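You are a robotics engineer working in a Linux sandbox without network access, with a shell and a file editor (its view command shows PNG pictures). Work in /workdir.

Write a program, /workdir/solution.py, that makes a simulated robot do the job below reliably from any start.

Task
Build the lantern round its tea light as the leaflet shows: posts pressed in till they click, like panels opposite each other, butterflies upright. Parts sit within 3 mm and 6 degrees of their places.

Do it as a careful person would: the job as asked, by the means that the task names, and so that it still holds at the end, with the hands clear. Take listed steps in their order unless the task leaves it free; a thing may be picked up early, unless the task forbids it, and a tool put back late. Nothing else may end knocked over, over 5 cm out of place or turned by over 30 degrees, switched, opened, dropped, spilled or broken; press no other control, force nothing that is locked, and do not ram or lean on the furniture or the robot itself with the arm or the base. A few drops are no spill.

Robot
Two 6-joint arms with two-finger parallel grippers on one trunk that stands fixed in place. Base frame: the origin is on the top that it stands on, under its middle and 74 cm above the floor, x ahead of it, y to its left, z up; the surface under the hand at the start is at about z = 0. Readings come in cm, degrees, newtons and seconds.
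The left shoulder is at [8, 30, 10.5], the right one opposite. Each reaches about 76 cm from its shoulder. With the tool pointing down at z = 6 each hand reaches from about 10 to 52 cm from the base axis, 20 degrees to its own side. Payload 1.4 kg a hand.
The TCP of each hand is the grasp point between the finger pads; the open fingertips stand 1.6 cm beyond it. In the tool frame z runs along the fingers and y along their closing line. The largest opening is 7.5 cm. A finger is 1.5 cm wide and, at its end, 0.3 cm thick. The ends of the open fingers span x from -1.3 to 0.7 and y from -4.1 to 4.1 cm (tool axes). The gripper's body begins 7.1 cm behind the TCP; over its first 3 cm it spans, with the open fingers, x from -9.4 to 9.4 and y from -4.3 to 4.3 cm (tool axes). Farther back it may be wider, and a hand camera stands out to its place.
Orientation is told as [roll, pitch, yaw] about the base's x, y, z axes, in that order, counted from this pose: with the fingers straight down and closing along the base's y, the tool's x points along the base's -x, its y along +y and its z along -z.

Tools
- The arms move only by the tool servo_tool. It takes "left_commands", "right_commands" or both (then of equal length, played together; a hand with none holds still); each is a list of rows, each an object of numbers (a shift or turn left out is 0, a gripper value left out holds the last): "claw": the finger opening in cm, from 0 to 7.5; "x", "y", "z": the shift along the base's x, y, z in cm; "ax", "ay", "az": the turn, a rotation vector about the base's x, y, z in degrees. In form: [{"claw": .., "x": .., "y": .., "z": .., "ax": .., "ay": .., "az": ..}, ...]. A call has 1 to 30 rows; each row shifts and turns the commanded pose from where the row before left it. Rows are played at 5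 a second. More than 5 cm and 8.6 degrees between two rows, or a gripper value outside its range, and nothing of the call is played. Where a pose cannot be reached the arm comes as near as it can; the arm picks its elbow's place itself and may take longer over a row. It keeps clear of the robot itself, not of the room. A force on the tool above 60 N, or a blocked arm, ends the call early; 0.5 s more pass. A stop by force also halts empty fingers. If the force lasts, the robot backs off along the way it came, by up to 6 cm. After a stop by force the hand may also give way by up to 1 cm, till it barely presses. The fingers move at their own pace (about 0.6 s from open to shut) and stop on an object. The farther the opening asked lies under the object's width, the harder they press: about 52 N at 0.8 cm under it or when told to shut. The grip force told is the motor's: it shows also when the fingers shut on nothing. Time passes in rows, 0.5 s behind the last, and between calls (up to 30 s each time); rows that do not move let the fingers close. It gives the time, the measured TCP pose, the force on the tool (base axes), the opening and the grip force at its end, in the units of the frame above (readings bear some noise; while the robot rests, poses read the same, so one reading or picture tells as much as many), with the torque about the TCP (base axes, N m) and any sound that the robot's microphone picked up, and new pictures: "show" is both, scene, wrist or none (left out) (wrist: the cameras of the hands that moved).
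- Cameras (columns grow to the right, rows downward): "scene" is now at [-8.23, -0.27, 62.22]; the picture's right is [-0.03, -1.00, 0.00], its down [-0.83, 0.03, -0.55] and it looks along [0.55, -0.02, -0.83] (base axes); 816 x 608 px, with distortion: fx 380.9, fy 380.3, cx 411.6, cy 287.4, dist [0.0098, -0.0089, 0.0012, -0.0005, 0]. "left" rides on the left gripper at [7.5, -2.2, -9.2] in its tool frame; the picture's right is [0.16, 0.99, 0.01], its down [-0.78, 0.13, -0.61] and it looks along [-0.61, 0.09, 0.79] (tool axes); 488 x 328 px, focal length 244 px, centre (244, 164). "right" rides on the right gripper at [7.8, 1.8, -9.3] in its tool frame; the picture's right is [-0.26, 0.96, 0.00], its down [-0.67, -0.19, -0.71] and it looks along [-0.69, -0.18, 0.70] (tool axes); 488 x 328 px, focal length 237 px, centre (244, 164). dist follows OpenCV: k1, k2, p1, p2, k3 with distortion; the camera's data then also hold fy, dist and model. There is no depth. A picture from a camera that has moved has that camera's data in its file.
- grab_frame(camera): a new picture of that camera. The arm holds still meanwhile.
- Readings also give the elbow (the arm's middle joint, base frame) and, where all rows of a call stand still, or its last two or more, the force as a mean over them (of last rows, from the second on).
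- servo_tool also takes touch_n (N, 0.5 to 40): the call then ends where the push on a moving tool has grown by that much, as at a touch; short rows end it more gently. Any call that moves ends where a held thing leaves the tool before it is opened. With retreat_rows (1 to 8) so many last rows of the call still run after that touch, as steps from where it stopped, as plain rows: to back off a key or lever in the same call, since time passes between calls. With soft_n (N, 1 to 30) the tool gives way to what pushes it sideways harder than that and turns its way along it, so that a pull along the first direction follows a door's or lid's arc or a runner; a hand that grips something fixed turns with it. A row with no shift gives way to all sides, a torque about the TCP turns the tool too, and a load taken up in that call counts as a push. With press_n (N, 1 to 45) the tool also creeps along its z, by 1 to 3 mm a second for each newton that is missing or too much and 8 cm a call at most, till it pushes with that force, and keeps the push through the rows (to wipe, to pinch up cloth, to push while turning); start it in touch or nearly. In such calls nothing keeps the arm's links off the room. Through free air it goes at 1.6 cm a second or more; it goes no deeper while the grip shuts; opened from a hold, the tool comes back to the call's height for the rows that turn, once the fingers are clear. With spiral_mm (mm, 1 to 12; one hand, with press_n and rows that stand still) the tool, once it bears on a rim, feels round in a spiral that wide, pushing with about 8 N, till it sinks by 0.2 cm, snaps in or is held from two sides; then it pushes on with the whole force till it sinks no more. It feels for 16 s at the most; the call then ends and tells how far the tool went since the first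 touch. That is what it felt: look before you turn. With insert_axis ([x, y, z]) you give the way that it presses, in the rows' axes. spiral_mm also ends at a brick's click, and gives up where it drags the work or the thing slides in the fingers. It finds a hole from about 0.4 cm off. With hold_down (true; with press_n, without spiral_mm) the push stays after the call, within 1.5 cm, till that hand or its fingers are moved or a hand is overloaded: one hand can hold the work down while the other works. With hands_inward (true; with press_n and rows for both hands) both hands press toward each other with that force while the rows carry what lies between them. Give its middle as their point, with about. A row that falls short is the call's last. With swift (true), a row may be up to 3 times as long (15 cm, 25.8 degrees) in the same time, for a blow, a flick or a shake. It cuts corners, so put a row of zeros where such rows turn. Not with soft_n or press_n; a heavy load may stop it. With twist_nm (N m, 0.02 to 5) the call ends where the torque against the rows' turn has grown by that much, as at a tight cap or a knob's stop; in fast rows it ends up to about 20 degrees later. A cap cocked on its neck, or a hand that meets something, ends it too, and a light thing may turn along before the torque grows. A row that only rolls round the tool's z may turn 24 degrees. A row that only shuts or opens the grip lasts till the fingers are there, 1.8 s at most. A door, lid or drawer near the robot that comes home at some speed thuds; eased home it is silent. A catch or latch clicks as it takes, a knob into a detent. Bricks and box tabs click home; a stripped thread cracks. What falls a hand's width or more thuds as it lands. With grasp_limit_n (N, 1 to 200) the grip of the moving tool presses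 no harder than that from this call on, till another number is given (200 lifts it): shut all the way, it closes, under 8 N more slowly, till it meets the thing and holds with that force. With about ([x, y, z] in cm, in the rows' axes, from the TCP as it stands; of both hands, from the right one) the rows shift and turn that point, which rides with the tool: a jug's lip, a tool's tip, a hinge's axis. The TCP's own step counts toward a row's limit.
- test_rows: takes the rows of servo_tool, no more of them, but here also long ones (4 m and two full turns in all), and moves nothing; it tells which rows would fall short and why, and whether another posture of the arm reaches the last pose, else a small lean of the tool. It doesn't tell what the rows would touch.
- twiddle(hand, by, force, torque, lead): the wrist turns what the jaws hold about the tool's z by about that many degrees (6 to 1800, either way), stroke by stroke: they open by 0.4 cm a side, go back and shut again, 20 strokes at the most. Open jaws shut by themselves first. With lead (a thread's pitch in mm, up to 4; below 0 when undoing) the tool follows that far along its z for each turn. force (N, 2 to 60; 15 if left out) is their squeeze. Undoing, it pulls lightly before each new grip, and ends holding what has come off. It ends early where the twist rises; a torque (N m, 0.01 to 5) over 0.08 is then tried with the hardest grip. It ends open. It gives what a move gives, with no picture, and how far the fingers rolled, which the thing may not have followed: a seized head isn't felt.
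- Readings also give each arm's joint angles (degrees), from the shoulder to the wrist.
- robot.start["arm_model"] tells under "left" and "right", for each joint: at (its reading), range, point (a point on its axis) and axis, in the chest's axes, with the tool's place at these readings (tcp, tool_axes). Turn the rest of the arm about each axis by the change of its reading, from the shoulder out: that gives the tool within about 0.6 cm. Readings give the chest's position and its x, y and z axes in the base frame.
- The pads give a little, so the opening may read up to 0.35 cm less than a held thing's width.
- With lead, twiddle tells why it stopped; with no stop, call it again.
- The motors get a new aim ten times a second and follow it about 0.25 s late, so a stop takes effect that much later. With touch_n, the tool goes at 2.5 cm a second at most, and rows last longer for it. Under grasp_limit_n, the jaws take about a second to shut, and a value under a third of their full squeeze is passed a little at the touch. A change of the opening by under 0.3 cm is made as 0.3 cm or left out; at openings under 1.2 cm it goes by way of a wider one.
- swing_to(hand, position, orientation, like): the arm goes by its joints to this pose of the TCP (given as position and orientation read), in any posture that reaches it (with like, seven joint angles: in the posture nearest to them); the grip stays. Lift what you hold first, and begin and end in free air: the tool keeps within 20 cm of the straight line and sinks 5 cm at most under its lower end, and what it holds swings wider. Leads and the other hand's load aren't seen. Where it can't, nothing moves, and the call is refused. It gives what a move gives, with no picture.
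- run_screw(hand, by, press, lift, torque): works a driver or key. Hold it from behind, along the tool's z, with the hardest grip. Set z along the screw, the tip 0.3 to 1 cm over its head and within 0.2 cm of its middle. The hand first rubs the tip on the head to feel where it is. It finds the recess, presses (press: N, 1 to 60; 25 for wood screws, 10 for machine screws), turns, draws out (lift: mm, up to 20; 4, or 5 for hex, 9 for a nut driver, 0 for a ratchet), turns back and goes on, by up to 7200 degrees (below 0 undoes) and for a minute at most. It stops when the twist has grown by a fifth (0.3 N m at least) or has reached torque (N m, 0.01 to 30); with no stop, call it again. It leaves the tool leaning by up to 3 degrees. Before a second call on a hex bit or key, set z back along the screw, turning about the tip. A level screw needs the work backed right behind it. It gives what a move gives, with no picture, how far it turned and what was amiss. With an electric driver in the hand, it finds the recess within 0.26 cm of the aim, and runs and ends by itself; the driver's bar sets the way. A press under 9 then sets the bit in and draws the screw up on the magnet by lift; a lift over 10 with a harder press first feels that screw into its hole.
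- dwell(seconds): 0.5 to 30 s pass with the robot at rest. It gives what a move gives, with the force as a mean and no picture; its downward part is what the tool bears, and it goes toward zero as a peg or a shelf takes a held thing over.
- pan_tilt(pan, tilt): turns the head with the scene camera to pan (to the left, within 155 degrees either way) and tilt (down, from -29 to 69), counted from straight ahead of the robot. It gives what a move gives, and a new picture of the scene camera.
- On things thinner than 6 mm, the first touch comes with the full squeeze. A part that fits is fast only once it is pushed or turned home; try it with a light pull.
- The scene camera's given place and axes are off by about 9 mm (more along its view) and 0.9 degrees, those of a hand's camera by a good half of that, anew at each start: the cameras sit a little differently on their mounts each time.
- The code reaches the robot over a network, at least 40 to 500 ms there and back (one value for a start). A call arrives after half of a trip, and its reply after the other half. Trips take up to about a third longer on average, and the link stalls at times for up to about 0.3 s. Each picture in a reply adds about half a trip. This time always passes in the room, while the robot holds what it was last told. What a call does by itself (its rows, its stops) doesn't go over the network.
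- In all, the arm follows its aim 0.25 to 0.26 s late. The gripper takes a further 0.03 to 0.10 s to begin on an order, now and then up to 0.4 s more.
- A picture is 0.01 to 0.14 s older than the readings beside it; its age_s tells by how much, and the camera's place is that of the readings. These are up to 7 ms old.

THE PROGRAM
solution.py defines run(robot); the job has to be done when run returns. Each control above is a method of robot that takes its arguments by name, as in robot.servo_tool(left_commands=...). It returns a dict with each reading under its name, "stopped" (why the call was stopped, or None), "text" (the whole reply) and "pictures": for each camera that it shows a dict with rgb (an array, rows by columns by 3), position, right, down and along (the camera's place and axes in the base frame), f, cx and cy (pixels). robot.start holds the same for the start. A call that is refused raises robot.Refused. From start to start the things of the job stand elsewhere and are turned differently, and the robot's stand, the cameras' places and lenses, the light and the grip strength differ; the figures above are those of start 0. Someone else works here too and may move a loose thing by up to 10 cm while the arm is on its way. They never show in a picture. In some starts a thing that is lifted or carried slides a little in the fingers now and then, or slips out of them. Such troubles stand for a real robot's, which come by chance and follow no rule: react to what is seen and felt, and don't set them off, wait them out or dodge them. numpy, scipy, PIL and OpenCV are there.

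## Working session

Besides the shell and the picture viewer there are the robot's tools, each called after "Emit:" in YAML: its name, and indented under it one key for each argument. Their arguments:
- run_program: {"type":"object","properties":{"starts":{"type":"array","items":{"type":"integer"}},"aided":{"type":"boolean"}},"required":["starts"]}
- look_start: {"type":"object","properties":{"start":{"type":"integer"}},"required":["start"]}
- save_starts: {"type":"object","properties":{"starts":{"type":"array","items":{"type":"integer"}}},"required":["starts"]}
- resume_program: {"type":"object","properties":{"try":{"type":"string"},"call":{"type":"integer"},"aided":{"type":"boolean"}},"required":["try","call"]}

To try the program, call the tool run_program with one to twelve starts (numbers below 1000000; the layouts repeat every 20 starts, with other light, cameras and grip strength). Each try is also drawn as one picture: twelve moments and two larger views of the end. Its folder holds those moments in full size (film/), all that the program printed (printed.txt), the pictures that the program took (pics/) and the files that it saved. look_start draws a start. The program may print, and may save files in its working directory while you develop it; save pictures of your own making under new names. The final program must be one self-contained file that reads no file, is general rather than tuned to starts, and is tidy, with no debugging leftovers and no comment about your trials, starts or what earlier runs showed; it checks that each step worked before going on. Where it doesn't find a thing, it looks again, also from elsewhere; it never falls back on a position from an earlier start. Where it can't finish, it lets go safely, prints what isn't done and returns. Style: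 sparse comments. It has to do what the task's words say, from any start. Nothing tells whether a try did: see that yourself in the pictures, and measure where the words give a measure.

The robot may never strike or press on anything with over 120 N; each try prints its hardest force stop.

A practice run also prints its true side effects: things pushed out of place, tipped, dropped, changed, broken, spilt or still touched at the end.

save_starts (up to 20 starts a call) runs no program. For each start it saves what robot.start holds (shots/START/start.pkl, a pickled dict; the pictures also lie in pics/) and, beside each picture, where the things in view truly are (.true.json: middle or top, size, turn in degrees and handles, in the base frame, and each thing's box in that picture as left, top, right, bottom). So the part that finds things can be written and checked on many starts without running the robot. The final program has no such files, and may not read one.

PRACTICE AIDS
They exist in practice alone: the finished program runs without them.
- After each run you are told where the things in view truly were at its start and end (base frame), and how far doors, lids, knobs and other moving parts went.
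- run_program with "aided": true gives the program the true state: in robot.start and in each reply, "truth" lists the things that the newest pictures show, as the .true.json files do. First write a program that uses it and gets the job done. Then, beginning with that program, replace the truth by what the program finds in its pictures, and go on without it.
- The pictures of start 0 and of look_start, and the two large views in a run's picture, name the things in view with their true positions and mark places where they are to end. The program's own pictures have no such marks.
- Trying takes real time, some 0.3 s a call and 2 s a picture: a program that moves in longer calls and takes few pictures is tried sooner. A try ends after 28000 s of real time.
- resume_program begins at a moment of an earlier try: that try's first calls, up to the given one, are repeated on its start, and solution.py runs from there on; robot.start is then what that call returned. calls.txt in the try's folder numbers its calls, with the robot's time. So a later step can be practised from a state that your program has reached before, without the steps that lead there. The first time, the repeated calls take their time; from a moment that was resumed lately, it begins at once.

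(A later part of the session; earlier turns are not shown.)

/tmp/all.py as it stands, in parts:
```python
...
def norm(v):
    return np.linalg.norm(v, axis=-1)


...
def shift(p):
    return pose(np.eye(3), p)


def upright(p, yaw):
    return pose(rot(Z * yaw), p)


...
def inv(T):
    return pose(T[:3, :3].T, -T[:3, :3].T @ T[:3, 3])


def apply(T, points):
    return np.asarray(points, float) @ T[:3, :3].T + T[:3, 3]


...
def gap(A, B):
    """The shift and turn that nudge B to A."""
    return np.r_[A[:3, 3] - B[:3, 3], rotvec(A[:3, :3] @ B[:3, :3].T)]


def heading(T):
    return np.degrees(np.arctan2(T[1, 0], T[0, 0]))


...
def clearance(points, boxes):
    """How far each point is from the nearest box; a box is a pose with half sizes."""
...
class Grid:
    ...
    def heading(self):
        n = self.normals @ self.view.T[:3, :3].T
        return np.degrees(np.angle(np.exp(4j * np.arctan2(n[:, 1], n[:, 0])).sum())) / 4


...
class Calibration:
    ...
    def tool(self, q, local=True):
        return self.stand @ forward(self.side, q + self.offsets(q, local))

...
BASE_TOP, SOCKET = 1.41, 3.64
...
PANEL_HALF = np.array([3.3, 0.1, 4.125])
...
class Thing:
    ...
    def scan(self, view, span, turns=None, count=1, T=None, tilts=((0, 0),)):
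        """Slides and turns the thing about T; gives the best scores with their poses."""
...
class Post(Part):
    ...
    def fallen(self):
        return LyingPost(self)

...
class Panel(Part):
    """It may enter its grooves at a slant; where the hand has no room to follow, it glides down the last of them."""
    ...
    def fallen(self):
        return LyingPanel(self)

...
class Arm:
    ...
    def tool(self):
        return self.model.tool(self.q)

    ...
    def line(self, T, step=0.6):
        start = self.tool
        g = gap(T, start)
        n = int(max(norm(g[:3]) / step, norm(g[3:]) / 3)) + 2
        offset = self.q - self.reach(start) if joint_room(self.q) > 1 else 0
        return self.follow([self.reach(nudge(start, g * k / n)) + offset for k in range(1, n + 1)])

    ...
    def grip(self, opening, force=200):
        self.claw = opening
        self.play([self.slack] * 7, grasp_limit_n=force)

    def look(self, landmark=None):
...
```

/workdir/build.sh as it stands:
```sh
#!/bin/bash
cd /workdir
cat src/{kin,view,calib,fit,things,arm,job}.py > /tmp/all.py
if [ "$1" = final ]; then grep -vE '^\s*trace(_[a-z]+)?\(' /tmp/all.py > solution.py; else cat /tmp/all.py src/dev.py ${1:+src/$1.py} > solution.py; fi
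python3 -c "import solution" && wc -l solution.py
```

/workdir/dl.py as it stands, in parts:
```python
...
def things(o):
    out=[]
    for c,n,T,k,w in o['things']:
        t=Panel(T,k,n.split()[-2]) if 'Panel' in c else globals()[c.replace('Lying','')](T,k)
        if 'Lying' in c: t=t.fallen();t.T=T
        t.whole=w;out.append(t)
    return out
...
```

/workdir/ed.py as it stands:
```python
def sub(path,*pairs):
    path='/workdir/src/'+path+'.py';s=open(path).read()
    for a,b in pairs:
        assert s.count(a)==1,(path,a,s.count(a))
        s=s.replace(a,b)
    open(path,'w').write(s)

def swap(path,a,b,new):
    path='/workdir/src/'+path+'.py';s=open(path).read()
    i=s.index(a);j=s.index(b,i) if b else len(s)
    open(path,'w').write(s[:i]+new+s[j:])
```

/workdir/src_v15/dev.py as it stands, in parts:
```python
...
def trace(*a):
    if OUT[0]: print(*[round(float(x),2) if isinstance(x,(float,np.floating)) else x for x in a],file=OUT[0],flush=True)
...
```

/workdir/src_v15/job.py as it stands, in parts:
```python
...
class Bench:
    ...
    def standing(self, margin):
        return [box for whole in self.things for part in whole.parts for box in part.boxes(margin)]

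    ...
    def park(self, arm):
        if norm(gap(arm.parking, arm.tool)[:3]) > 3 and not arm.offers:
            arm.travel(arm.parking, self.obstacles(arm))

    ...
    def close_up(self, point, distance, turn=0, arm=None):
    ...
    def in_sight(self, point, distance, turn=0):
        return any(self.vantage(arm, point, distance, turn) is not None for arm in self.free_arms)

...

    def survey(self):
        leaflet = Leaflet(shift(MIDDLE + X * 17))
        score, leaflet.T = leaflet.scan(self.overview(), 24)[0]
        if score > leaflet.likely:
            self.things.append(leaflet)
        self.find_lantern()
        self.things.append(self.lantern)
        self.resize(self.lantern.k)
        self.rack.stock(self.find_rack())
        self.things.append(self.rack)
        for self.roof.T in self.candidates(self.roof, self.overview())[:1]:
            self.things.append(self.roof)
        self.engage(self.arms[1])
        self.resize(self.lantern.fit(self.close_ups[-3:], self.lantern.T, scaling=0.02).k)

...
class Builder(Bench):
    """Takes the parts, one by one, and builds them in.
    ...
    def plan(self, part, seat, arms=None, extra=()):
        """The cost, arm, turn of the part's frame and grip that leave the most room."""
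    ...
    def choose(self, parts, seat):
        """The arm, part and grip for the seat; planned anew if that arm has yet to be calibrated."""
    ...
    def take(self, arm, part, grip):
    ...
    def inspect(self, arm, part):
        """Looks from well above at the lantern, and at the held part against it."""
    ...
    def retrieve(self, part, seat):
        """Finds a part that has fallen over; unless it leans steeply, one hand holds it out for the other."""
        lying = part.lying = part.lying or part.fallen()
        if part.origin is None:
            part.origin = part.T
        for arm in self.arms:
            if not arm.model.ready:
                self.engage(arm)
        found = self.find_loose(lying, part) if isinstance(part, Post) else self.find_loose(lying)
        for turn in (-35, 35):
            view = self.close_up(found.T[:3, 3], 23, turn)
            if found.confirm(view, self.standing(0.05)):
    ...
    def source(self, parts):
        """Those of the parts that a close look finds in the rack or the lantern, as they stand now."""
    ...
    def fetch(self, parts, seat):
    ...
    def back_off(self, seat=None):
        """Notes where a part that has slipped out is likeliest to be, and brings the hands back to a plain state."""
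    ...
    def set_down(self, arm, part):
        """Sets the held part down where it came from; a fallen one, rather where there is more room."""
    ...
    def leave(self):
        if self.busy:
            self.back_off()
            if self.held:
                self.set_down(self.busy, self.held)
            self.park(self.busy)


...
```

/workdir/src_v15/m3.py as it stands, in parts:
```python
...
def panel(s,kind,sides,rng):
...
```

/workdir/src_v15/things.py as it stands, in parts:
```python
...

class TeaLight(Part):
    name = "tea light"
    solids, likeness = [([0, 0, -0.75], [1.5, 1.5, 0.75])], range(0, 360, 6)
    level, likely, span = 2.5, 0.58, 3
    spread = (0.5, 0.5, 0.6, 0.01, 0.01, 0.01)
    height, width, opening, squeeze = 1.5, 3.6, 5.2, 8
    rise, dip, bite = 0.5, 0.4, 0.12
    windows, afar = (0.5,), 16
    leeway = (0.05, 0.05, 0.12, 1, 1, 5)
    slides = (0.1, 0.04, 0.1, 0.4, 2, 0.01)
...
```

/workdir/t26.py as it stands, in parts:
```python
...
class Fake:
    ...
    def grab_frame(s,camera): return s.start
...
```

View /workdir/v/c.png

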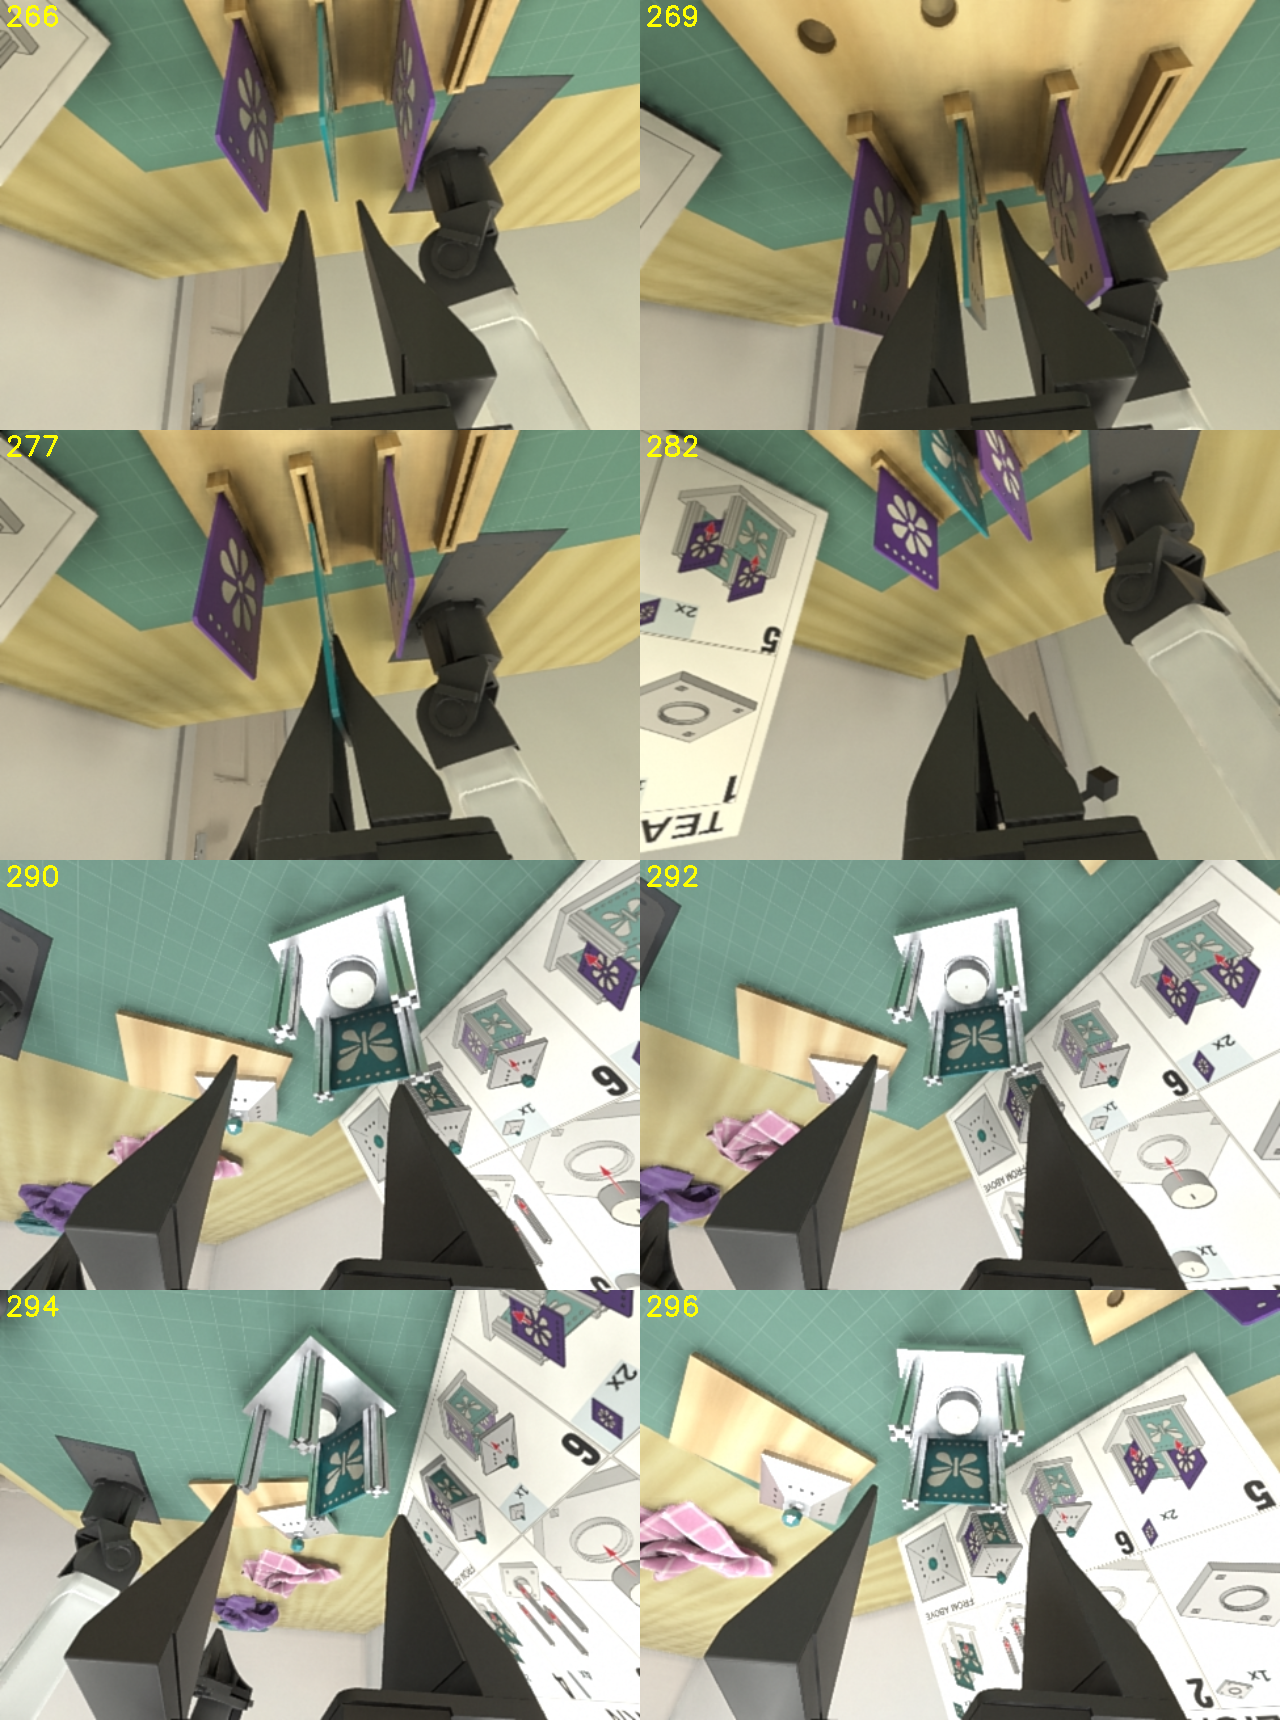

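```bash
cd /workdir && python3 mont1.py c 057_start251 301 364 366 375; cat src/dev.py; cat src/drop1.py src/drop2.py; cat src/snap.py
```

```text
import pickle,time,traceback
np.set_printoptions(linewidth=250,suppress=True,precision=2)
LOG=[];OUT=[None];PUSH=[];JOB=[None]
def trace(*a):
    if OUT[0]: print(*[round(float(x),2) if isinstance(x,(float,np.floating)) else x for x in a],file=OUT[0],flush=True)
_vi=View.__init__
def _init(self,p): _vi(self,p);self.pic=p
View.__init__=_init
_bi=Bench.__init__
def _binit(self,r): JOB[0]=self;_bi(self,r)
Bench.__init__=_binit
def trace_view(arm,v):
    j=JOB[0];th=[(type(t).__name__,t.name,t.T.copy(),t.k,w.name) for w in j.things for t in (w,*w.parts)]
    o=dict(pic=v.pic,T=v.T,things=th,hold=getattr(j,'hold',None),located=v.located)
    if arm: o.update(hand=arm.hand,mount=arm.model.mount,open=arm.opening,q=arm.q,truth=arm.reply.get('truth'))
    LOG.append(o);trace('view',len(LOG)-1,arm.hand if arm else 'scene',v.located,arm.reply['t'] if arm else '')
def trace_push(arm,f):
    PUSH.append((arm.side,arm.aim,arm.q,arm.force,arm.reply[arm.hand+'_moment'],f))
    trace('push',f,arm.force,arm.tool[:3,3],[l for l in arm.reply['text'].split('\n') if l.startswith('heard')])
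_run=run
def run(robot):
    OUT[0]=open('out.txt','w');t=time.process_time()
    try: _run(robot)
    except Exception: trace(traceback.format_exc());print(traceback.format_exc()[-150:])
    finally: trace('cpu',time.process_time()-t);pickle.dump(LOG,open('log.pkl','wb'));pickle.dump(PUSH,open('push.pkl','wb'))
PLAYS=[];_play=Arm.play
def _pl(self,aims,way=(),**o):
    import sys
    q=self.q;r=_play(self,aims,way,**o)
    PLAYS.append((self.side,sys._getframe(1).f_code.co_name,self.reply['t'],q,self.q,np.array(aims[-4:]),self.lead.copy(),self.breakaway.copy(),len(LOG)));return r
Arm.play=_pl
_run2=run
def run(robot):
    _run2(robot);pickle.dump(PLAYS,open('plays.pkl','wb'))


def _run(robot):
    b=Builder(robot);b.survey();rng=np.random.default_rng(int(abs(robot.start['left_position'][0])*1000));k=b.lantern.k
    posts=[p for p in b.rack.parts if isinstance(p,Post)];pans=[p for p in b.rack.parts if isinstance(p,Panel)];D=[]
    sock=shift((CORNERS[0]*SOCKET+Z*POST_TOP)*k);side=shift(np.array([0,SOCKET,BASE_TOP+Panel.height])*k)
    for parts,seat,key in (([b.tea_light],shift(Z*2.9),'light'),([posts[1]],sock,'post'),([posts[2]],sock,'post'),([pans[3]],side,'teal'),([pans[0]],side,'purple'),([b.roof],shift(Z*14.7),'lantern roof')):
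        try:
            b.take(*b.choose(b.source(parts),seat));arm,part=b.busy,b.held
            way=arm.route(arm.reach(b.vantage(arm,apply(b.lantern.T,Z*2.9),part.afar)),b.obstacles(arm))
            n=int(rng.integers(1,len(way)+1));arm.follow(way[:n]);z=(arm.tool@b.hold@part.foot)[:3,3]
            arm.grip(part.width+0.6);b.held,arm.load=None,np.zeros((0,3));arm.line(shift(Z*4)@arm.tool);b.park(arm)
            r=robot.grab_frame(camera='scene');v=b.overview();LOG[-1]['truth']=r['truth'];i=len(LOG)-1
            z0=[t for t in robot.start['truth'] if t['name'].endswith('base')][0]['foot_top_z'][0]
            old=[t['centre'] for t in robot.start['truth']]+[d[1]['centre'] for d in D]
            new=[t for t in r['truth'] if key in t['name'] and min(norm(np.subtract(t['centre'],c)) for c in old)>0.9]
            trace('FELL',key,z,[(t['centre'],t['tilt'],np.subtract(t['foot_top_z'],z0)) for t in new])
            for t in new[:1]:
                c=np.array(t['centre'])-Z*z0;D.append((i,t))
                for turn in (40,-40): b.close_up(c,23,turn)
        except (Failed,robot.Refused) as e: trace('TROUBLE',e)
    pickle.dump(D,open('drops.pkl','wb'));b.leave()


_insp=Builder.inspect;SEEN={};RNG=[]
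WHICH={'tea light':1,'post':2,'teal panel':1,'purple panel':1,'roof':1}
def _inspect(self,arm,part):
    if not RNG: RNG.append(np.random.default_rng(int(abs(self.robot.start['left_position'][0])*1000)))
    L=SEEN.setdefault(part.name,[])
    if part not in L:
        L.append(part)
        if len(L)==WHICH.get(part.name) and (part.name!='tea light' or RNG[0].random()<0.4):
            way=arm.route(arm.reach(self.vantage(arm,apply(self.lantern.T,Z*2.9),part.afar)),self.obstacles(arm))
            n=int(RNG[0].integers(1,len(way)+1));arm.follow(way[:n])
            arm.claw=part.width+1.2;arm.follow((way+way[::-1])[n:n+4]);arm.grip(0)
            trace('DROPPED',part.name,(arm.tool@self.hold@part.foot)[:3,3]);raise Failed('test drop')
    return _insp(self,arm,part)
Builder.inspect=_inspect


# practice aid: saves the planner's state before each choice
import copy
SNAP=[];_choose=Builder.choose
def _ch(self,parts,seat):
    SNAP.append(dict(seat=seat,name=parts[0].name,T=[p.T for p in parts],busy=self.busy.hand,view=len(LOG),
        things=[(type(t).__name__,t.name,t.T.copy(),t.k,w.name) for w in self.things for t in (w,*w.parts)],
        arms=[dict(hand=a.hand,q=a.q,lead=a.lead.copy(),refused=list(a.refused),opening=a.opening,claw=a.claw,pic=a.lens.pic,model=copy.deepcopy(vars(a.model))) for a in self.arms]))
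    pickle.dump(SNAP,open('snap.pkl','wb'))
    return _choose(self,parts,seat)
Builder.choose=_ch
```

View /workdir/v/c.png

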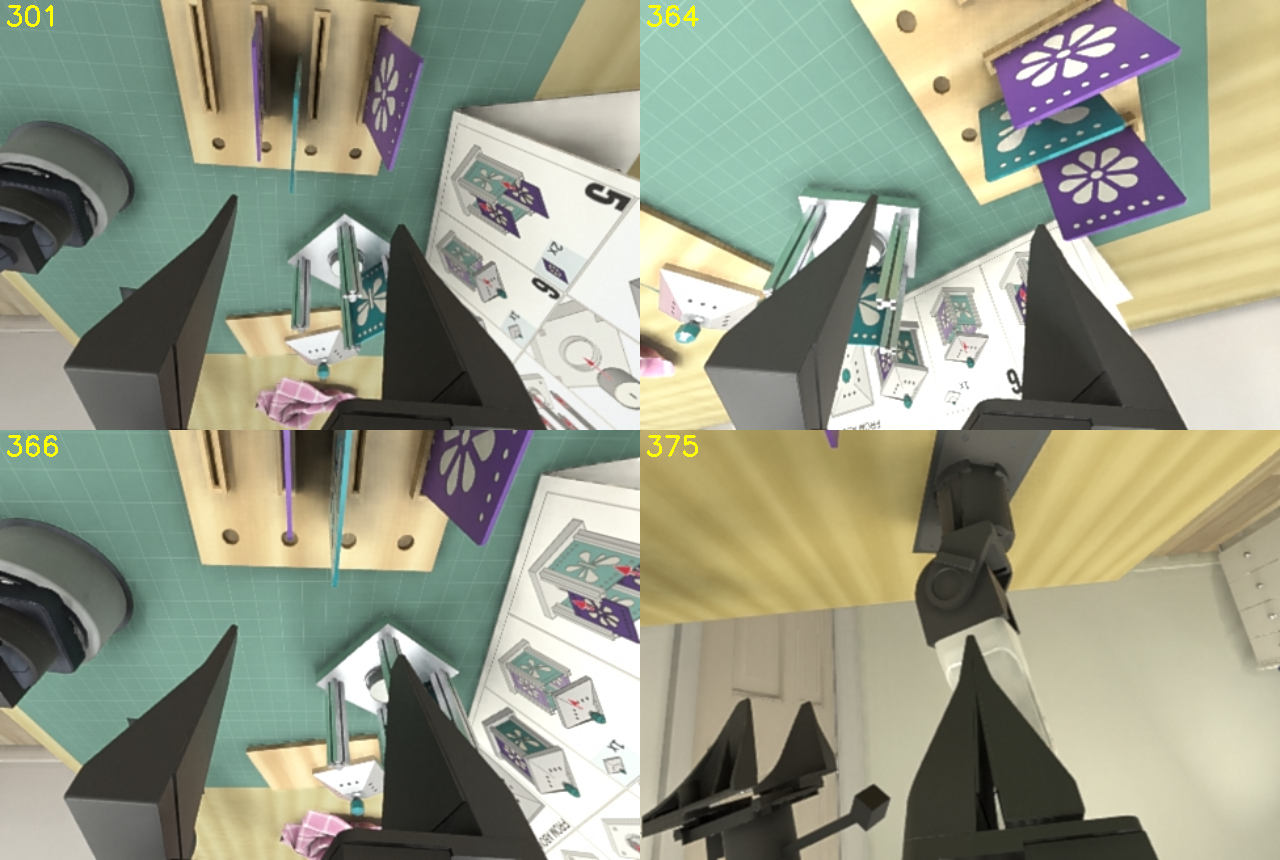

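```bash
cd /workdir && grep -n "def retrieve" -A16 src/job.py && python3 - <<'E'
from ed import *
sub('things',
('''class TeaLight(Part):
''','''class StrayPanel(Panel):
    """It has slipped out and stayed on its foot, upright or leaning on something."""

    turns, cell = range(-36, 37, 6), 0.2
    spread, reaches = (0.8, 0.8, 0.8, 8, 3, 6), (12, 8, 6, 4, 3, 2, 1.5)

    def near(self, views, hiding):
        """Its best fit to all the views at once, within a few cm of T."""
        tilts = [angle * self.T[:2, 0] for angle in range(-24, 25, 12)]
        starts = [T for view in views for _, T in self.scan(view, 7, count=2, tilts=tilts)]
        fits = [self.fit(views, T, hiding, reaches=self.reaches, pivot=-Z * PANEL_HALF) for T in starts]
        return max(fits, key=lambda fit: fit.share * fit.count)


class TeaLight(Part):
'''))
sub('job',
('''    def survey(self):
''','''    def find_standing(self, panel):
        """Tells whether a panel that is not in its place stands close by."""
        middle, others = panel.T[:3, 3] - Z * 3, self.standing(0.3)
        views = [self.close_up(middle, 28, turn) for turn in (55, 0, -55) if self.in_sight(middle, 28, turn)]
        if len(views) < 2:
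            return False
        fit = StrayPanel(panel.T, panel.k, panel.colour).near(views, others)
        trace('standing', fit.share, fit.count, fit.T[:3, 3], fit.T[:3, 2], heading(fit.T))
        if fit.share < 0.65 or fit.count < 80 or clearance(apply(fit.T, [-Z * 4]), others)[0] < 0.3:
            return False
        panel.T, panel.spread, panel.sighting, panel.opening = fit.T, panel.ASKEW, views[-1], 1.5
        self.things.append(panel)
        return True

    def survey(self):
'''),
('''        lying = part.lying = part.lying or part.fallen()
''','''        if isinstance(part, Panel) and part.T[2, 2] > 0.85 and self.find_standing(part):
            return
        lying = part.lying = part.lying or part.fallen()
'''))
E
cat > src/stand1.py <<'E'


def _run(robot):
    b=Builder(robot);b.survey();rng=np.random.default_rng(int(abs(robot.start['left_position'][0])*1000));k=b.lantern.k
    pans=[p for p in b.rack.parts if isinstance(p,Panel)]
    sides=[upright([0,0,0],yaw)@shift(np.array([0,SOCKET,BASE_TOP+Panel.height])*k) for yaw in (0,90,180,270)]
    for part in (pans[2+int(rng.integers(2))],pans[int(rng.integers(2))]):
        try:
            seat=min(sides,key=lambda s:b.plan(part,s)[0])
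            b.take(*b.choose(b.source([part]),seat));arm=b.busy;home=part.origin
            y=(inv(b.rack.T)@home)[1,3];R=b.rack.T[:3,:3]
            d=R@[rng.uniform(-0.3,1.2),(-np.sign(y) if abs(y)>4 else rng.choice([-1,1]))*rng.uniform(1.2,1.7),0]
            arm.line(shift(d)@arm.tool);arm.look()
            foot=(arm.tool@b.hold@part.foot)[2,3]
            arm.line(shift(Z*(rng.uniform(1.5,2.3)-foot))@arm.tool);arm.grip(1.2);arm.line(shift(Z*7)@arm.tool);arm.grip(0)
            b.back_off(seat);b.park(arm)
            r=robot.grab_frame(camera='scene')
            trace('LEFT',part.name,home[:3,3]+d,[(t['centre'],t['tilt'],t['yaw']) for t in r['truth'] if part.colour in t['name'] and 'panel' in t['name']])
            for attempt in range(3):
                try:
                    if attempt: b.back_off(seat)
                    if not b.held: b.fetch([part],seat)
                    b.inspect(b.busy,part);print('retaken',part.name,attempt);trace('RETAKEN',b.hold[:3,3]);break
                except Failed as e: trace('TROUBLE',e);print(e)
            if b.held:
                part.origin=min((home@t for t in part.alike),key=lambda T:norm(gap(T,part.origin)));b.set_down(b.busy,part)
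        except (Failed,robot.Refused) as e: trace('TROUBLE',e);print('fixture:',e)
    b.leave()
E
./build.sh stand1
```

```text
630:    def retrieve(self, part, seat):
631-        """Finds a part that has fallen over; unless it leans steeply, one hand holds it out for the other."""
632-        lying = part.lying = part.lying or part.fallen()
633-        if part.origin is None:
634-            part.origin = part.T
635-        for arm in self.arms:
636-            if not arm.model.ready:
637-                self.engage(arm)
638-        found = self.find_loose(lying, part) if isinstance(part, Post) else self.find_loose(lying)
639-        for turn in (-35, 35):
640-            view = self.close_up(found.T[:3, 3], 23, turn)
641-            if found.confirm(view, self.standing(0.05)):
642-                found.sighting = view
643-        if found is part:
644-            return
645-        part.T, part.spread, part.sighting = lying.T @ lying.standing, part.ASKEW, None
646-        self.forget(lying)
2506 solution.py
```

Emit:
run_program:
  starts: [251,240,243,252]
  aided: true

```text
start 251: the program ran to its end; ended at 480 s after 234 calls; force stops 0; side effects: none; picture: runs/058_start251/film.png
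truly, at the start (base frame, cm): square lantern base middle [29.4, -3.9, 0.9], turned -25.0 degrees; teal butterfly panel middle [12.6, 14.7, 5.2], turned -80.0 degrees; purple flower panel middle [16.6, 15.4, 5.2], turned -80.0 degrees; teal butterfly panel middle [20.7, 16.1, 5.2], turned -80.0 degrees; purple flower panel middle [24.7, 16.8, 5.2], turned -80.0 degrees; white wax tea light middle [22.4, -32.1, 1.7], turned 43.0 degrees; lantern roof middle [32.9, -26.4, 3.7], turned -142.0 degrees; grooved post middle [13.6, 7.7, 5.2], turned -31.0 degrees; grooved post middle [17.6, 8.4, 5.2], turned 176.0 degrees; grooved post middle [21.7, 9.1, 5.2], turned 139.0 degrees; grooved post middle [25.7, 9.8, 5.2], turned -84.0 degrees; roof board middle [27.2, -25.2, 0.5], turned -67.0 degrees; pink napkin middle [35.1, -54.6, 1.5], its own corners [[32.0, -58.3, 0.0], [25.7, -53.4, 0.0], [29.4, -44.5, 0.0], [47.6, -61.0, 0.0]], 32% lying open; panel rack middle [18.8, 13.4, 1.1], turned -80.0 degrees; lantern leaflet middle [48.6, 0.1, 12.8], turned -69.0 degrees
truly, at the end (base frame, cm): square lantern base middle [29.4, -3.9, 0.9], turned -25.0 degrees; teal butterfly panel middle [12.7, 14.7, 5.2], turned -80.0 degrees; purple flower panel middle [16.8, 15.4, 5.2], turned -80.0 degrees; teal butterfly panel middle [20.8, 16.1, 5.2], turned -80.0 degrees; purple flower panel middle [18.9, -13.5, 0.0], turned -139.0 degrees; white wax tea light middle [22.4, -32.1, 1.7], turned 43.0 degrees; lantern roof middle [32.9, -26.4, 3.7], turned -142.0 degrees; grooved post middle [13.6, 7.7, 5.2], turned -31.0 degrees; grooved post middle [17.7, 8.4, 5.2], turned 176.0 degrees; grooved post middle [21.7, 9.1, 5.2], turned 139.0 degrees; grooved post middle [25.7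, 9.8, 5.2], turned -84.0 degrees; pink napkin middle [35.1, -54.6, 1.5], its own corners [[32.0, -58.3, 0.0], [25.7, -53.4, 0.0], [29.4, -44.5, 0.0], [47.6, -61.0, 0.0]], 32% lying open; roof board middle [27.2, -25.2, 0.5], turned -67.0 degrees; panel rack middle [18.9, 13.4, 1.1], turned -80.0 degrees
retaken teal panel 0
retaken purple panel 0

start 240: the program ran to its end; ended at 305 s after 148 calls; force stops 0; side effects: none; picture: runs/058_start240/film.png
truly, at the start (base frame, cm): square lantern base middle [24.5, -2.5, 0.9], turned -96.0 degrees; teal butterfly panel middle [23.9, 19.4, 5.1], turned -92.0 degrees; purple flower panel middle [28.1, 19.3, 5.1], turned -92.0 degrees; teal butterfly panel middle [32.1, 19.2, 5.1], turned -92.0 degrees; purple flower panel middle [36.1, 19.0, 5.1], turned -92.0 degrees; white wax tea light middle [24.7, -16.5, 1.8], turned 24.0 degrees; lantern roof middle [31.1, -28.0, 3.7], turned -120.0 degrees; grooved post middle [23.6, 12.6, 5.1], turned 153.0 degrees; grooved post middle [27.6, 12.4, 5.1], turned 121.0 degrees; grooved post middle [31.6, 12.3, 5.1], turned -52.0 degrees; grooved post middle [35.7, 12.2, 5.1], turned -61.0 degrees; roof board middle [28.1, -21.5, 0.5], turned -102.0 degrees; panel rack middle [29.8, 16.9, 1.1], turned -92.0 degrees; lantern leaflet middle [57.0, -8.5, 13.1], turned -94.0 degrees; pink napkin middle [27.9, -54.4, 1.5], its own corners [[23.9, -57.2, 0.0], [19.1, -50.8, 0.0], [25.0, -43.2, 0.0], [38.3, -63.8, 0.0]], 32% lying open
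truly, at the end (base frame, cm): square lantern base middle [24.5, -2.5, 0.9], turned -96.0 degrees; teal butterfly panel middle [23.5, 19.4, 5.1], turned -92.0 degrees; purple flower panel middle [31.1, 18.5, 5.0], turned -92.0 degrees; teal butterfly panel middle [32.2, 19.2, 5.1], turned -92.0 degrees; purple flower panel middle [36.1, 19.0, 5.1], turned -92.0 degrees; white wax tea light middle [24.7, -16.5, 1.8], turned 24.0 degrees; lantern roof middle [31.1, -28.0, 3.7], turned -120.0 degrees; grooved post middle [23.6, 12.6, 5.1], turned 153.0 degrees; grooved post middle [27.6, 12.4, 5.1], turned 121.0 degrees; grooved post middle [31.6, 12.3, 5.1], turned -52.0 degrees; grooved post middle [35.7, 12.2, 5.1], turned -61.0 degrees; pink napkin middle [27.9, -54.4, 1.5], its own corners [[23.9, -57.2, 0.0], [19.1, -50.8, 0.0], [25.0, -43.2, 0.0], [38.3, -63.8, 0.0]], 32% lying open; roof board middle [28.1, -21.5, 0.5], turned -102.0 degrees; panel rack middle [29.8, 16.9, 1.1], turned -92.0 degrees
retaken teal panel 0
no arm can bring the purple panel to its place
no arm can bring the purple panel to its place
no arm can bring the purple panel to its place

start 243: the program ran to its end; ended at 691 s after 294 calls; force stops 0; side effects: none; picture: runs/058_start243/film.png
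truly, at the start (base frame, cm): square lantern base middle [22.8, -1.1, 0.4], turned 16.0 degrees; teal butterfly panel middle [18.6, 18.3, 4.6], turned -78.0 degrees; purple flower panel middle [22.6, 19.1, 4.6], turned -78.0 degrees; teal butterfly panel middle [26.5, 19.9, 4.6], turned -78.0 degrees; purple flower panel middle [30.5, 20.7, 4.6], turned -78.0 degrees; white wax tea light middle [38.5, -26.0, 1.2], turned 57.0 degrees; lantern roof middle [35.7, -16.4, 3.1], turned 5.0 degrees; grooved post middle [19.8, 11.4, 4.6], turned -148.0 degrees; grooved post middle [23.7, 12.3, 4.6], turned -155.0 degrees; grooved post middle [27.7, 13.1, 4.6], turned 179.0 degrees; grooved post middle [31.7, 13.9, 4.6], turned 11.0 degrees; roof board middle [31.8, -22.4, -0.1], turned -80.0 degrees; panel rack middle [24.8, 17.2, 0.5], turned -78.0 degrees; pink napkin middle [44.2, -53.1, 1.0], its own corners [[41.1, -56.9, -0.5], [34.7, -52.1, -0.5], [38.2, -43.2, -0.5], [56.8, -59.1, -0.5]], 32% lying open; lantern leaflet middle [56.1, -4.5, 12.3], turned -82.0 degrees
truly, at the end (base frame, cm): square lantern base middle [20.6, -10.0, 0.4], turned 17.0 degrees; teal butterfly panel middle [18.6, 18.3, 4.6], turned -78.0 degrees; purple flower panel middle [22.0, 19.0, 4.6], turned -78.0 degrees; purple flower panel middle [4.2, -16.4, -0.5], turned 85.0 degrees; white wax tea light middle [38.5, -26.0, 1.2], turned 57.0 degrees; lantern roof middle [35.7, -16.4, 3.1], turned 5.0 degrees; grooved post middle [19.8, 11.4, 4.6], turned -148.0 degrees; grooved post middle [23.7, 12.3, 4.6], turned -155.0 degrees; grooved post middle [27.7, 13.1, 4.6], turned 179.0 degrees; grooved post middle [31.7, 13.9, 4.6], turned 11.0 degrees; pink napkin middle [44.2,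 -53.1, 1.0], its own corners [[41.1, -56.9, -0.5], [34.7, -52.1, -0.5], [38.2, -43.2, -0.5], [56.8, -59.1, -0.5]], 32% lying open; roof board middle [31.8, -22.4, -0.1], turned -80.0 degrees; panel rack middle [24.8, 17.2, 0.5], turned -78.0 degrees
the fallen teal panel is not to be found
the fallen teal panel is not to be found
the fallen teal panel is not to be found
the left arm was stopped on its way
the left arm was stopped on its way
the fallen purple panel did not come up
fixture: the right arm has no clear way

start 252: the program ran to its end; ended at 137 s after 58 calls; force stops 0; side effects: none; picture: runs/058_start252/film.png
truly, at the start (base frame, cm): square lantern base middle [27.0, -9.3, 0.6], turned 72.0 degrees; teal butterfly panel middle [24.3, 10.4, 4.9], turned -95.0 degrees; purple flower panel middle [28.3, 10.1, 4.9], turned -95.0 degrees; teal butterfly panel middle [32.6, 9.7, 4.9], turned -95.0 degrees; purple flower panel middle [36.5, 9.3, 4.9], turned -95.0 degrees; white wax tea light middle [27.7, -22.5, 1.6], turned 101.0 degrees; lantern roof middle [38.4, -30.1, 3.6], turned 89.0 degrees; grooved post middle [23.6, 3.5, 4.9], turned -116.0 degrees; grooved post middle [27.7, 3.1, 4.9], turned -30.0 degrees; grooved post middle [31.8, 2.7, 4.9], turned 71.0 degrees; grooved post middle [35.8, 2.3, 4.9], turned 22.0 degrees; roof board middle [33.7, -25.3, 0.3], turned -76.0 degrees; panel rack middle [30.1, 7.6, 0.8], turned -95.0 degrees; lantern leaflet middle [57.7, -5.7, 12.2], turned -72.0 degrees; pink napkin middle [40.2, -60.7, 1.2], its own corners [[36.7, -64.1, -0.3], [30.9, -58.6, -0.3], [35.3, -50.1, -0.3], [52.0, -68.1, -0.3]], 32% lying open
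truly, at the end (base frame, cm): square lantern base middle [27.0, -9.3, 0.6], turned 72.0 degrees; teal butterfly panel middle [22.5, 9.0, 1.8], turned -106.0 degrees; purple flower panel middle [28.6, 9.5, 5.3], turned -96.0 degrees; teal butterfly panel middle [32.8, 9.1, 5.3], turned -96.0 degrees; purple flower panel middle [36.8, 8.6, 5.3], turned -96.0 degrees; white wax tea light middle [27.7, -22.5, 1.6], turned 101.0 degrees; lantern roof middle [38.4, -30.1, 3.6], turned 89.0 degrees; grooved post middle [27.6, -2.3, 0.3], turned -105.0 degrees; grooved post middle [34.6, -0.3, 2.6], turned -96.0 degrees; grooved post middle [39.0, -3.4, 0.3], turned 52.0 degrees; grooved post middle [41.1, 1.8, 1.6], turned -168.0 degrees; roof board middle [33.7, -25.3, 0.3], turned -76.0 degrees; pink napkin middle [40.2, -60.7, 1.2], its own corners [[36.7, -64.1, -0.3], [30.9, -58.6, -0.3], [35.3, -50.1, -0.3], [52.0, -68.1, -0.3]], 32% lying open; panel rack middle [30.2, 6.6, 1.4], turned -96.0 degrees
fixture: a pose is out of the right arm's reach
fixture: the purple panel sticks in the rack
```

```bash
cd /workdir && ls && cat build.sh && for d in runs/058_start*; do echo == $d; grep -E "LEFT|standing|RETAKEN|TROUBLE" $d/out.txt | cut -c1-220 | head -30; done
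```

```text
a1.py
a2.py
a3.py
a4.py
a5.py
a6.py
a7.py
a8.py
build.sh
chk.py
dl.py
e1.py
e2.py
e200.py
e201.py
e202.py
e203.py
e204.py
e205.py
e3.py
e4.py
ed.py
final_v10.py
final_v11.py
final_v12.py
final_v13.py
final_v14.py
final_v15.py
final_v9.py
lib.py
lint.py
mock.py
mont1.py
mont2.py
mont3.py
out.txt
pics
plot.py
repro.py
runs
s1.py
s2.py
s3.py
seg.sh
shots
slides.pkl
solution.py
src
src_v1
src_v10
src_v11a
src_v11b
src_v12
src_v13
src_v14
src_v15
src_v2
src_v3
src_v4
src_v5
src_v6
src_v7
src_v8
src_v9
start0
survey.py
t1.py
t10.py
t100.pkl
t100.py
t101.py
t102.py
t103.py
t104.py
t105.py
t106.py
t107.py
t107_new.out
t107_new.pkl
t107_old.out
t107_old.pkl
t108.py
t109.py
t11.py
t12.py
t13.py
t14.py
t15.py
t16.py
t17.py
t18.py
t19.py
t2.py
t20.py
t21.py
t22.py
t23.py
t24.py
t25.py
t26.py
t27.py
t28.py
t29.py
t3.py
t30.py
t31.py
t32.py
t33.py
t34.py
t35.py
t36.py
t37.py
t38.py
t39.py
t4.py
t40.py
t41.py
t42.py
t43.py
t44.py
t45.py
t46.py
t47.py
t48.py
t49.py
t5.py
t50.py
t51.py
t52.py
t53.py
t54.py
t55.py
t56.py
t57.py
t58.py
t6.py
t7.py
t70.py
t71.py
t72.py
t73.pkl
t73.py
t74.py
t75.py
t76.py
t77.py
t78.py
t79.py
t8.py
t80.py
t81.py
t82.py
t83.py
t84.py
t85.py
t86.py
t87.py
t88.py
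t89.py
t9.py
t90.py
t91.py
t92.py
t93.out
t93.pkl
t93.py
t94.py
t95.pkl
t95.py
t96.py
unpick.pkl
v
v1.py
v2.py
v3.py
v4.py
#!/bin/bash
cd /workdir
cat src/{kin,view,calib,fit,things,arm,job}.py > /tmp/all.py
if [ "$1" = final ]; then grep -vE '^\s*trace(_[a-z]+)?\(' /tmp/all.py > solution.py; else cat /tmp/all.py src/dev.py ${1:+src/$1.py} > solution.py; fi
python3 -c "import solution" && wc -l solution.py
== runs/058_start240
LEFT teal panel [24.14 17.91  9.26] [([25.1, 19.1, 5.1], 0, -92.0), ([32.1, 19.2, 5.1], 3, -92.0)]
RETAKEN [-0.64 -0.01 -1.75]
LEFT purple panel [28.24 18.06  9.26] [([31.1, 18.5, 5.0], 18, -92.0), ([36.1, 19.0, 5.1], 4, -92.0)]
standing 0.97 172 [31.11 17.73  8.91] [ 0.3  -0.01  0.95] -92.54
TROUBLE no arm can bring the purple panel to its place
standing 0.99 206 [31.07 17.72  8.93] [ 0.29 -0.01  0.96] -92.2
TROUBLE no arm can bring the purple panel to its place
standing 0.99 206 [31.06 17.72  8.92] [ 0.29 -0.01  0.96] -92.29
TROUBLE no arm can bring the purple panel to its place
== runs/058_start243
LEFT teal panel [25.9  18.48  9.34] [([18.6, 18.3, 4.6], 3, -78.0), ([23.2, 19.3, 4.4], 19, -78.0)]
standing 0.43 93 [40.77 24.93  4.11] [0.85 0.22 0.48] -75.5
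TROUBLE the fallen teal panel is not to be found
standing 0.42 106 [22.15 20.71 11.06] [-0.45 -0.08  0.89] -78.65
TROUBLE the fallen teal panel is not to be found
standing 0.43 93 [40.79 24.91  4.11] [0.85 0.21 0.49] -75.85
TROUBLE the fallen teal panel is not to be found
LEFT purple panel [29.96 19.29  9.34] [([22.0, 19.0, 4.6], 5, -78.0), ([32.2, 21.7, 1.1], 113, -78.0)]
standing 0.56 165 [29.49 20.18 10.64] [-0.07  0.05  1.  ] -80.19
TROUBLE the left arm was stopped on its way
TROUBLE the left arm was stopped on its way
TROUBLE the fallen purple panel did not come up
TROUBLE the right arm has no clear way
== runs/058_start251
LEFT teal panel [12.71 12.73  9.47] [([14.0, 13.4, 5.2], 0, -80.0), ([20.7, 16.1, 5.2], 3, -80.0)]
RETAKEN [-2.99 -0.01 -1.17]
LEFT purple panel [21.5  15.53  9.47] [([16.8, 15.4, 5.2], 5, -80.0), ([27.5, 17.4, 1.4], 109, -80.0)]
standing 0.35 83 [23.23 16.27  6.4 ] [-0.42 -0.16  0.89] -127.47
RETAKEN [-1.21 -0.06 -2.55]
== runs/058_start252
TROUBLE a pose is out of the right arm's reach
TROUBLE the purple panel sticks in the rack
```

```bash
cd /workdir && diff -r src_v15 src | head -200; wc -l final_v15.py
```

```text
diff -r src_v15/job.py src/job.py
188a189,202
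>     def find_standing(self, panel):
>         """Tells whether a panel that is not in its place stands close by."""
>         middle, others = panel.T[:3, 3] - Z * 3, self.standing(0.3)
>         views = [self.close_up(middle, 28, turn) for turn in (55, 0, -55) if self.in_sight(middle, 28, turn)]
>         if len(views) < 2:
>             return False
>         fit = StrayPanel(panel.T, panel.k, panel.colour).near(views, others)
>         trace('standing', fit.share, fit.count, fit.T[:3, 3], fit.T[:3, 2], heading(fit.T))
>         if fit.share < 0.65 or fit.count < 80 or clearance(apply(fit.T, [-Z * 4]), others)[0] < 0.3:
>             return False
>         panel.T, panel.spread, panel.sighting, panel.opening = fit.T, panel.ASKEW, views[-1], 1.5
>         self.things.append(panel)
>         return True
> 
631a646,647
>         if isinstance(part, Panel) and part.T[2, 2] > 0.85 and self.find_standing(part):
>             return
Only in src: stand1.py
diff -r src_v15/things.py src/things.py
435a436,449
> class StrayPanel(Panel):
>     """It has slipped out and stayed on its foot, upright or leaning on something."""
> 
>     turns, cell = range(-36, 37, 6), 0.2
>     spread, reaches = (0.8, 0.8, 0.8, 8, 3, 6), (12, 8, 6, 4, 3, 2, 1.5)
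> 
>     def near(self, views, hiding):
>         """Its best fit to all the views at once, within a few cm of T."""
>         tilts = [angle * self.T[:2, 0] for angle in range(-24, 25, 12)]
>         starts = [T for view in views for _, T in self.scan(view, 7, count=2, tilts=tilts)]
>         fits = [self.fit(views, T, hiding, reaches=self.reaches, pivot=-Z * PANEL_HALF) for T in starts]
>         return max(fits, key=lambda fit: fit.share * fit.count)
> 
> 
2384 final_v15.py
```

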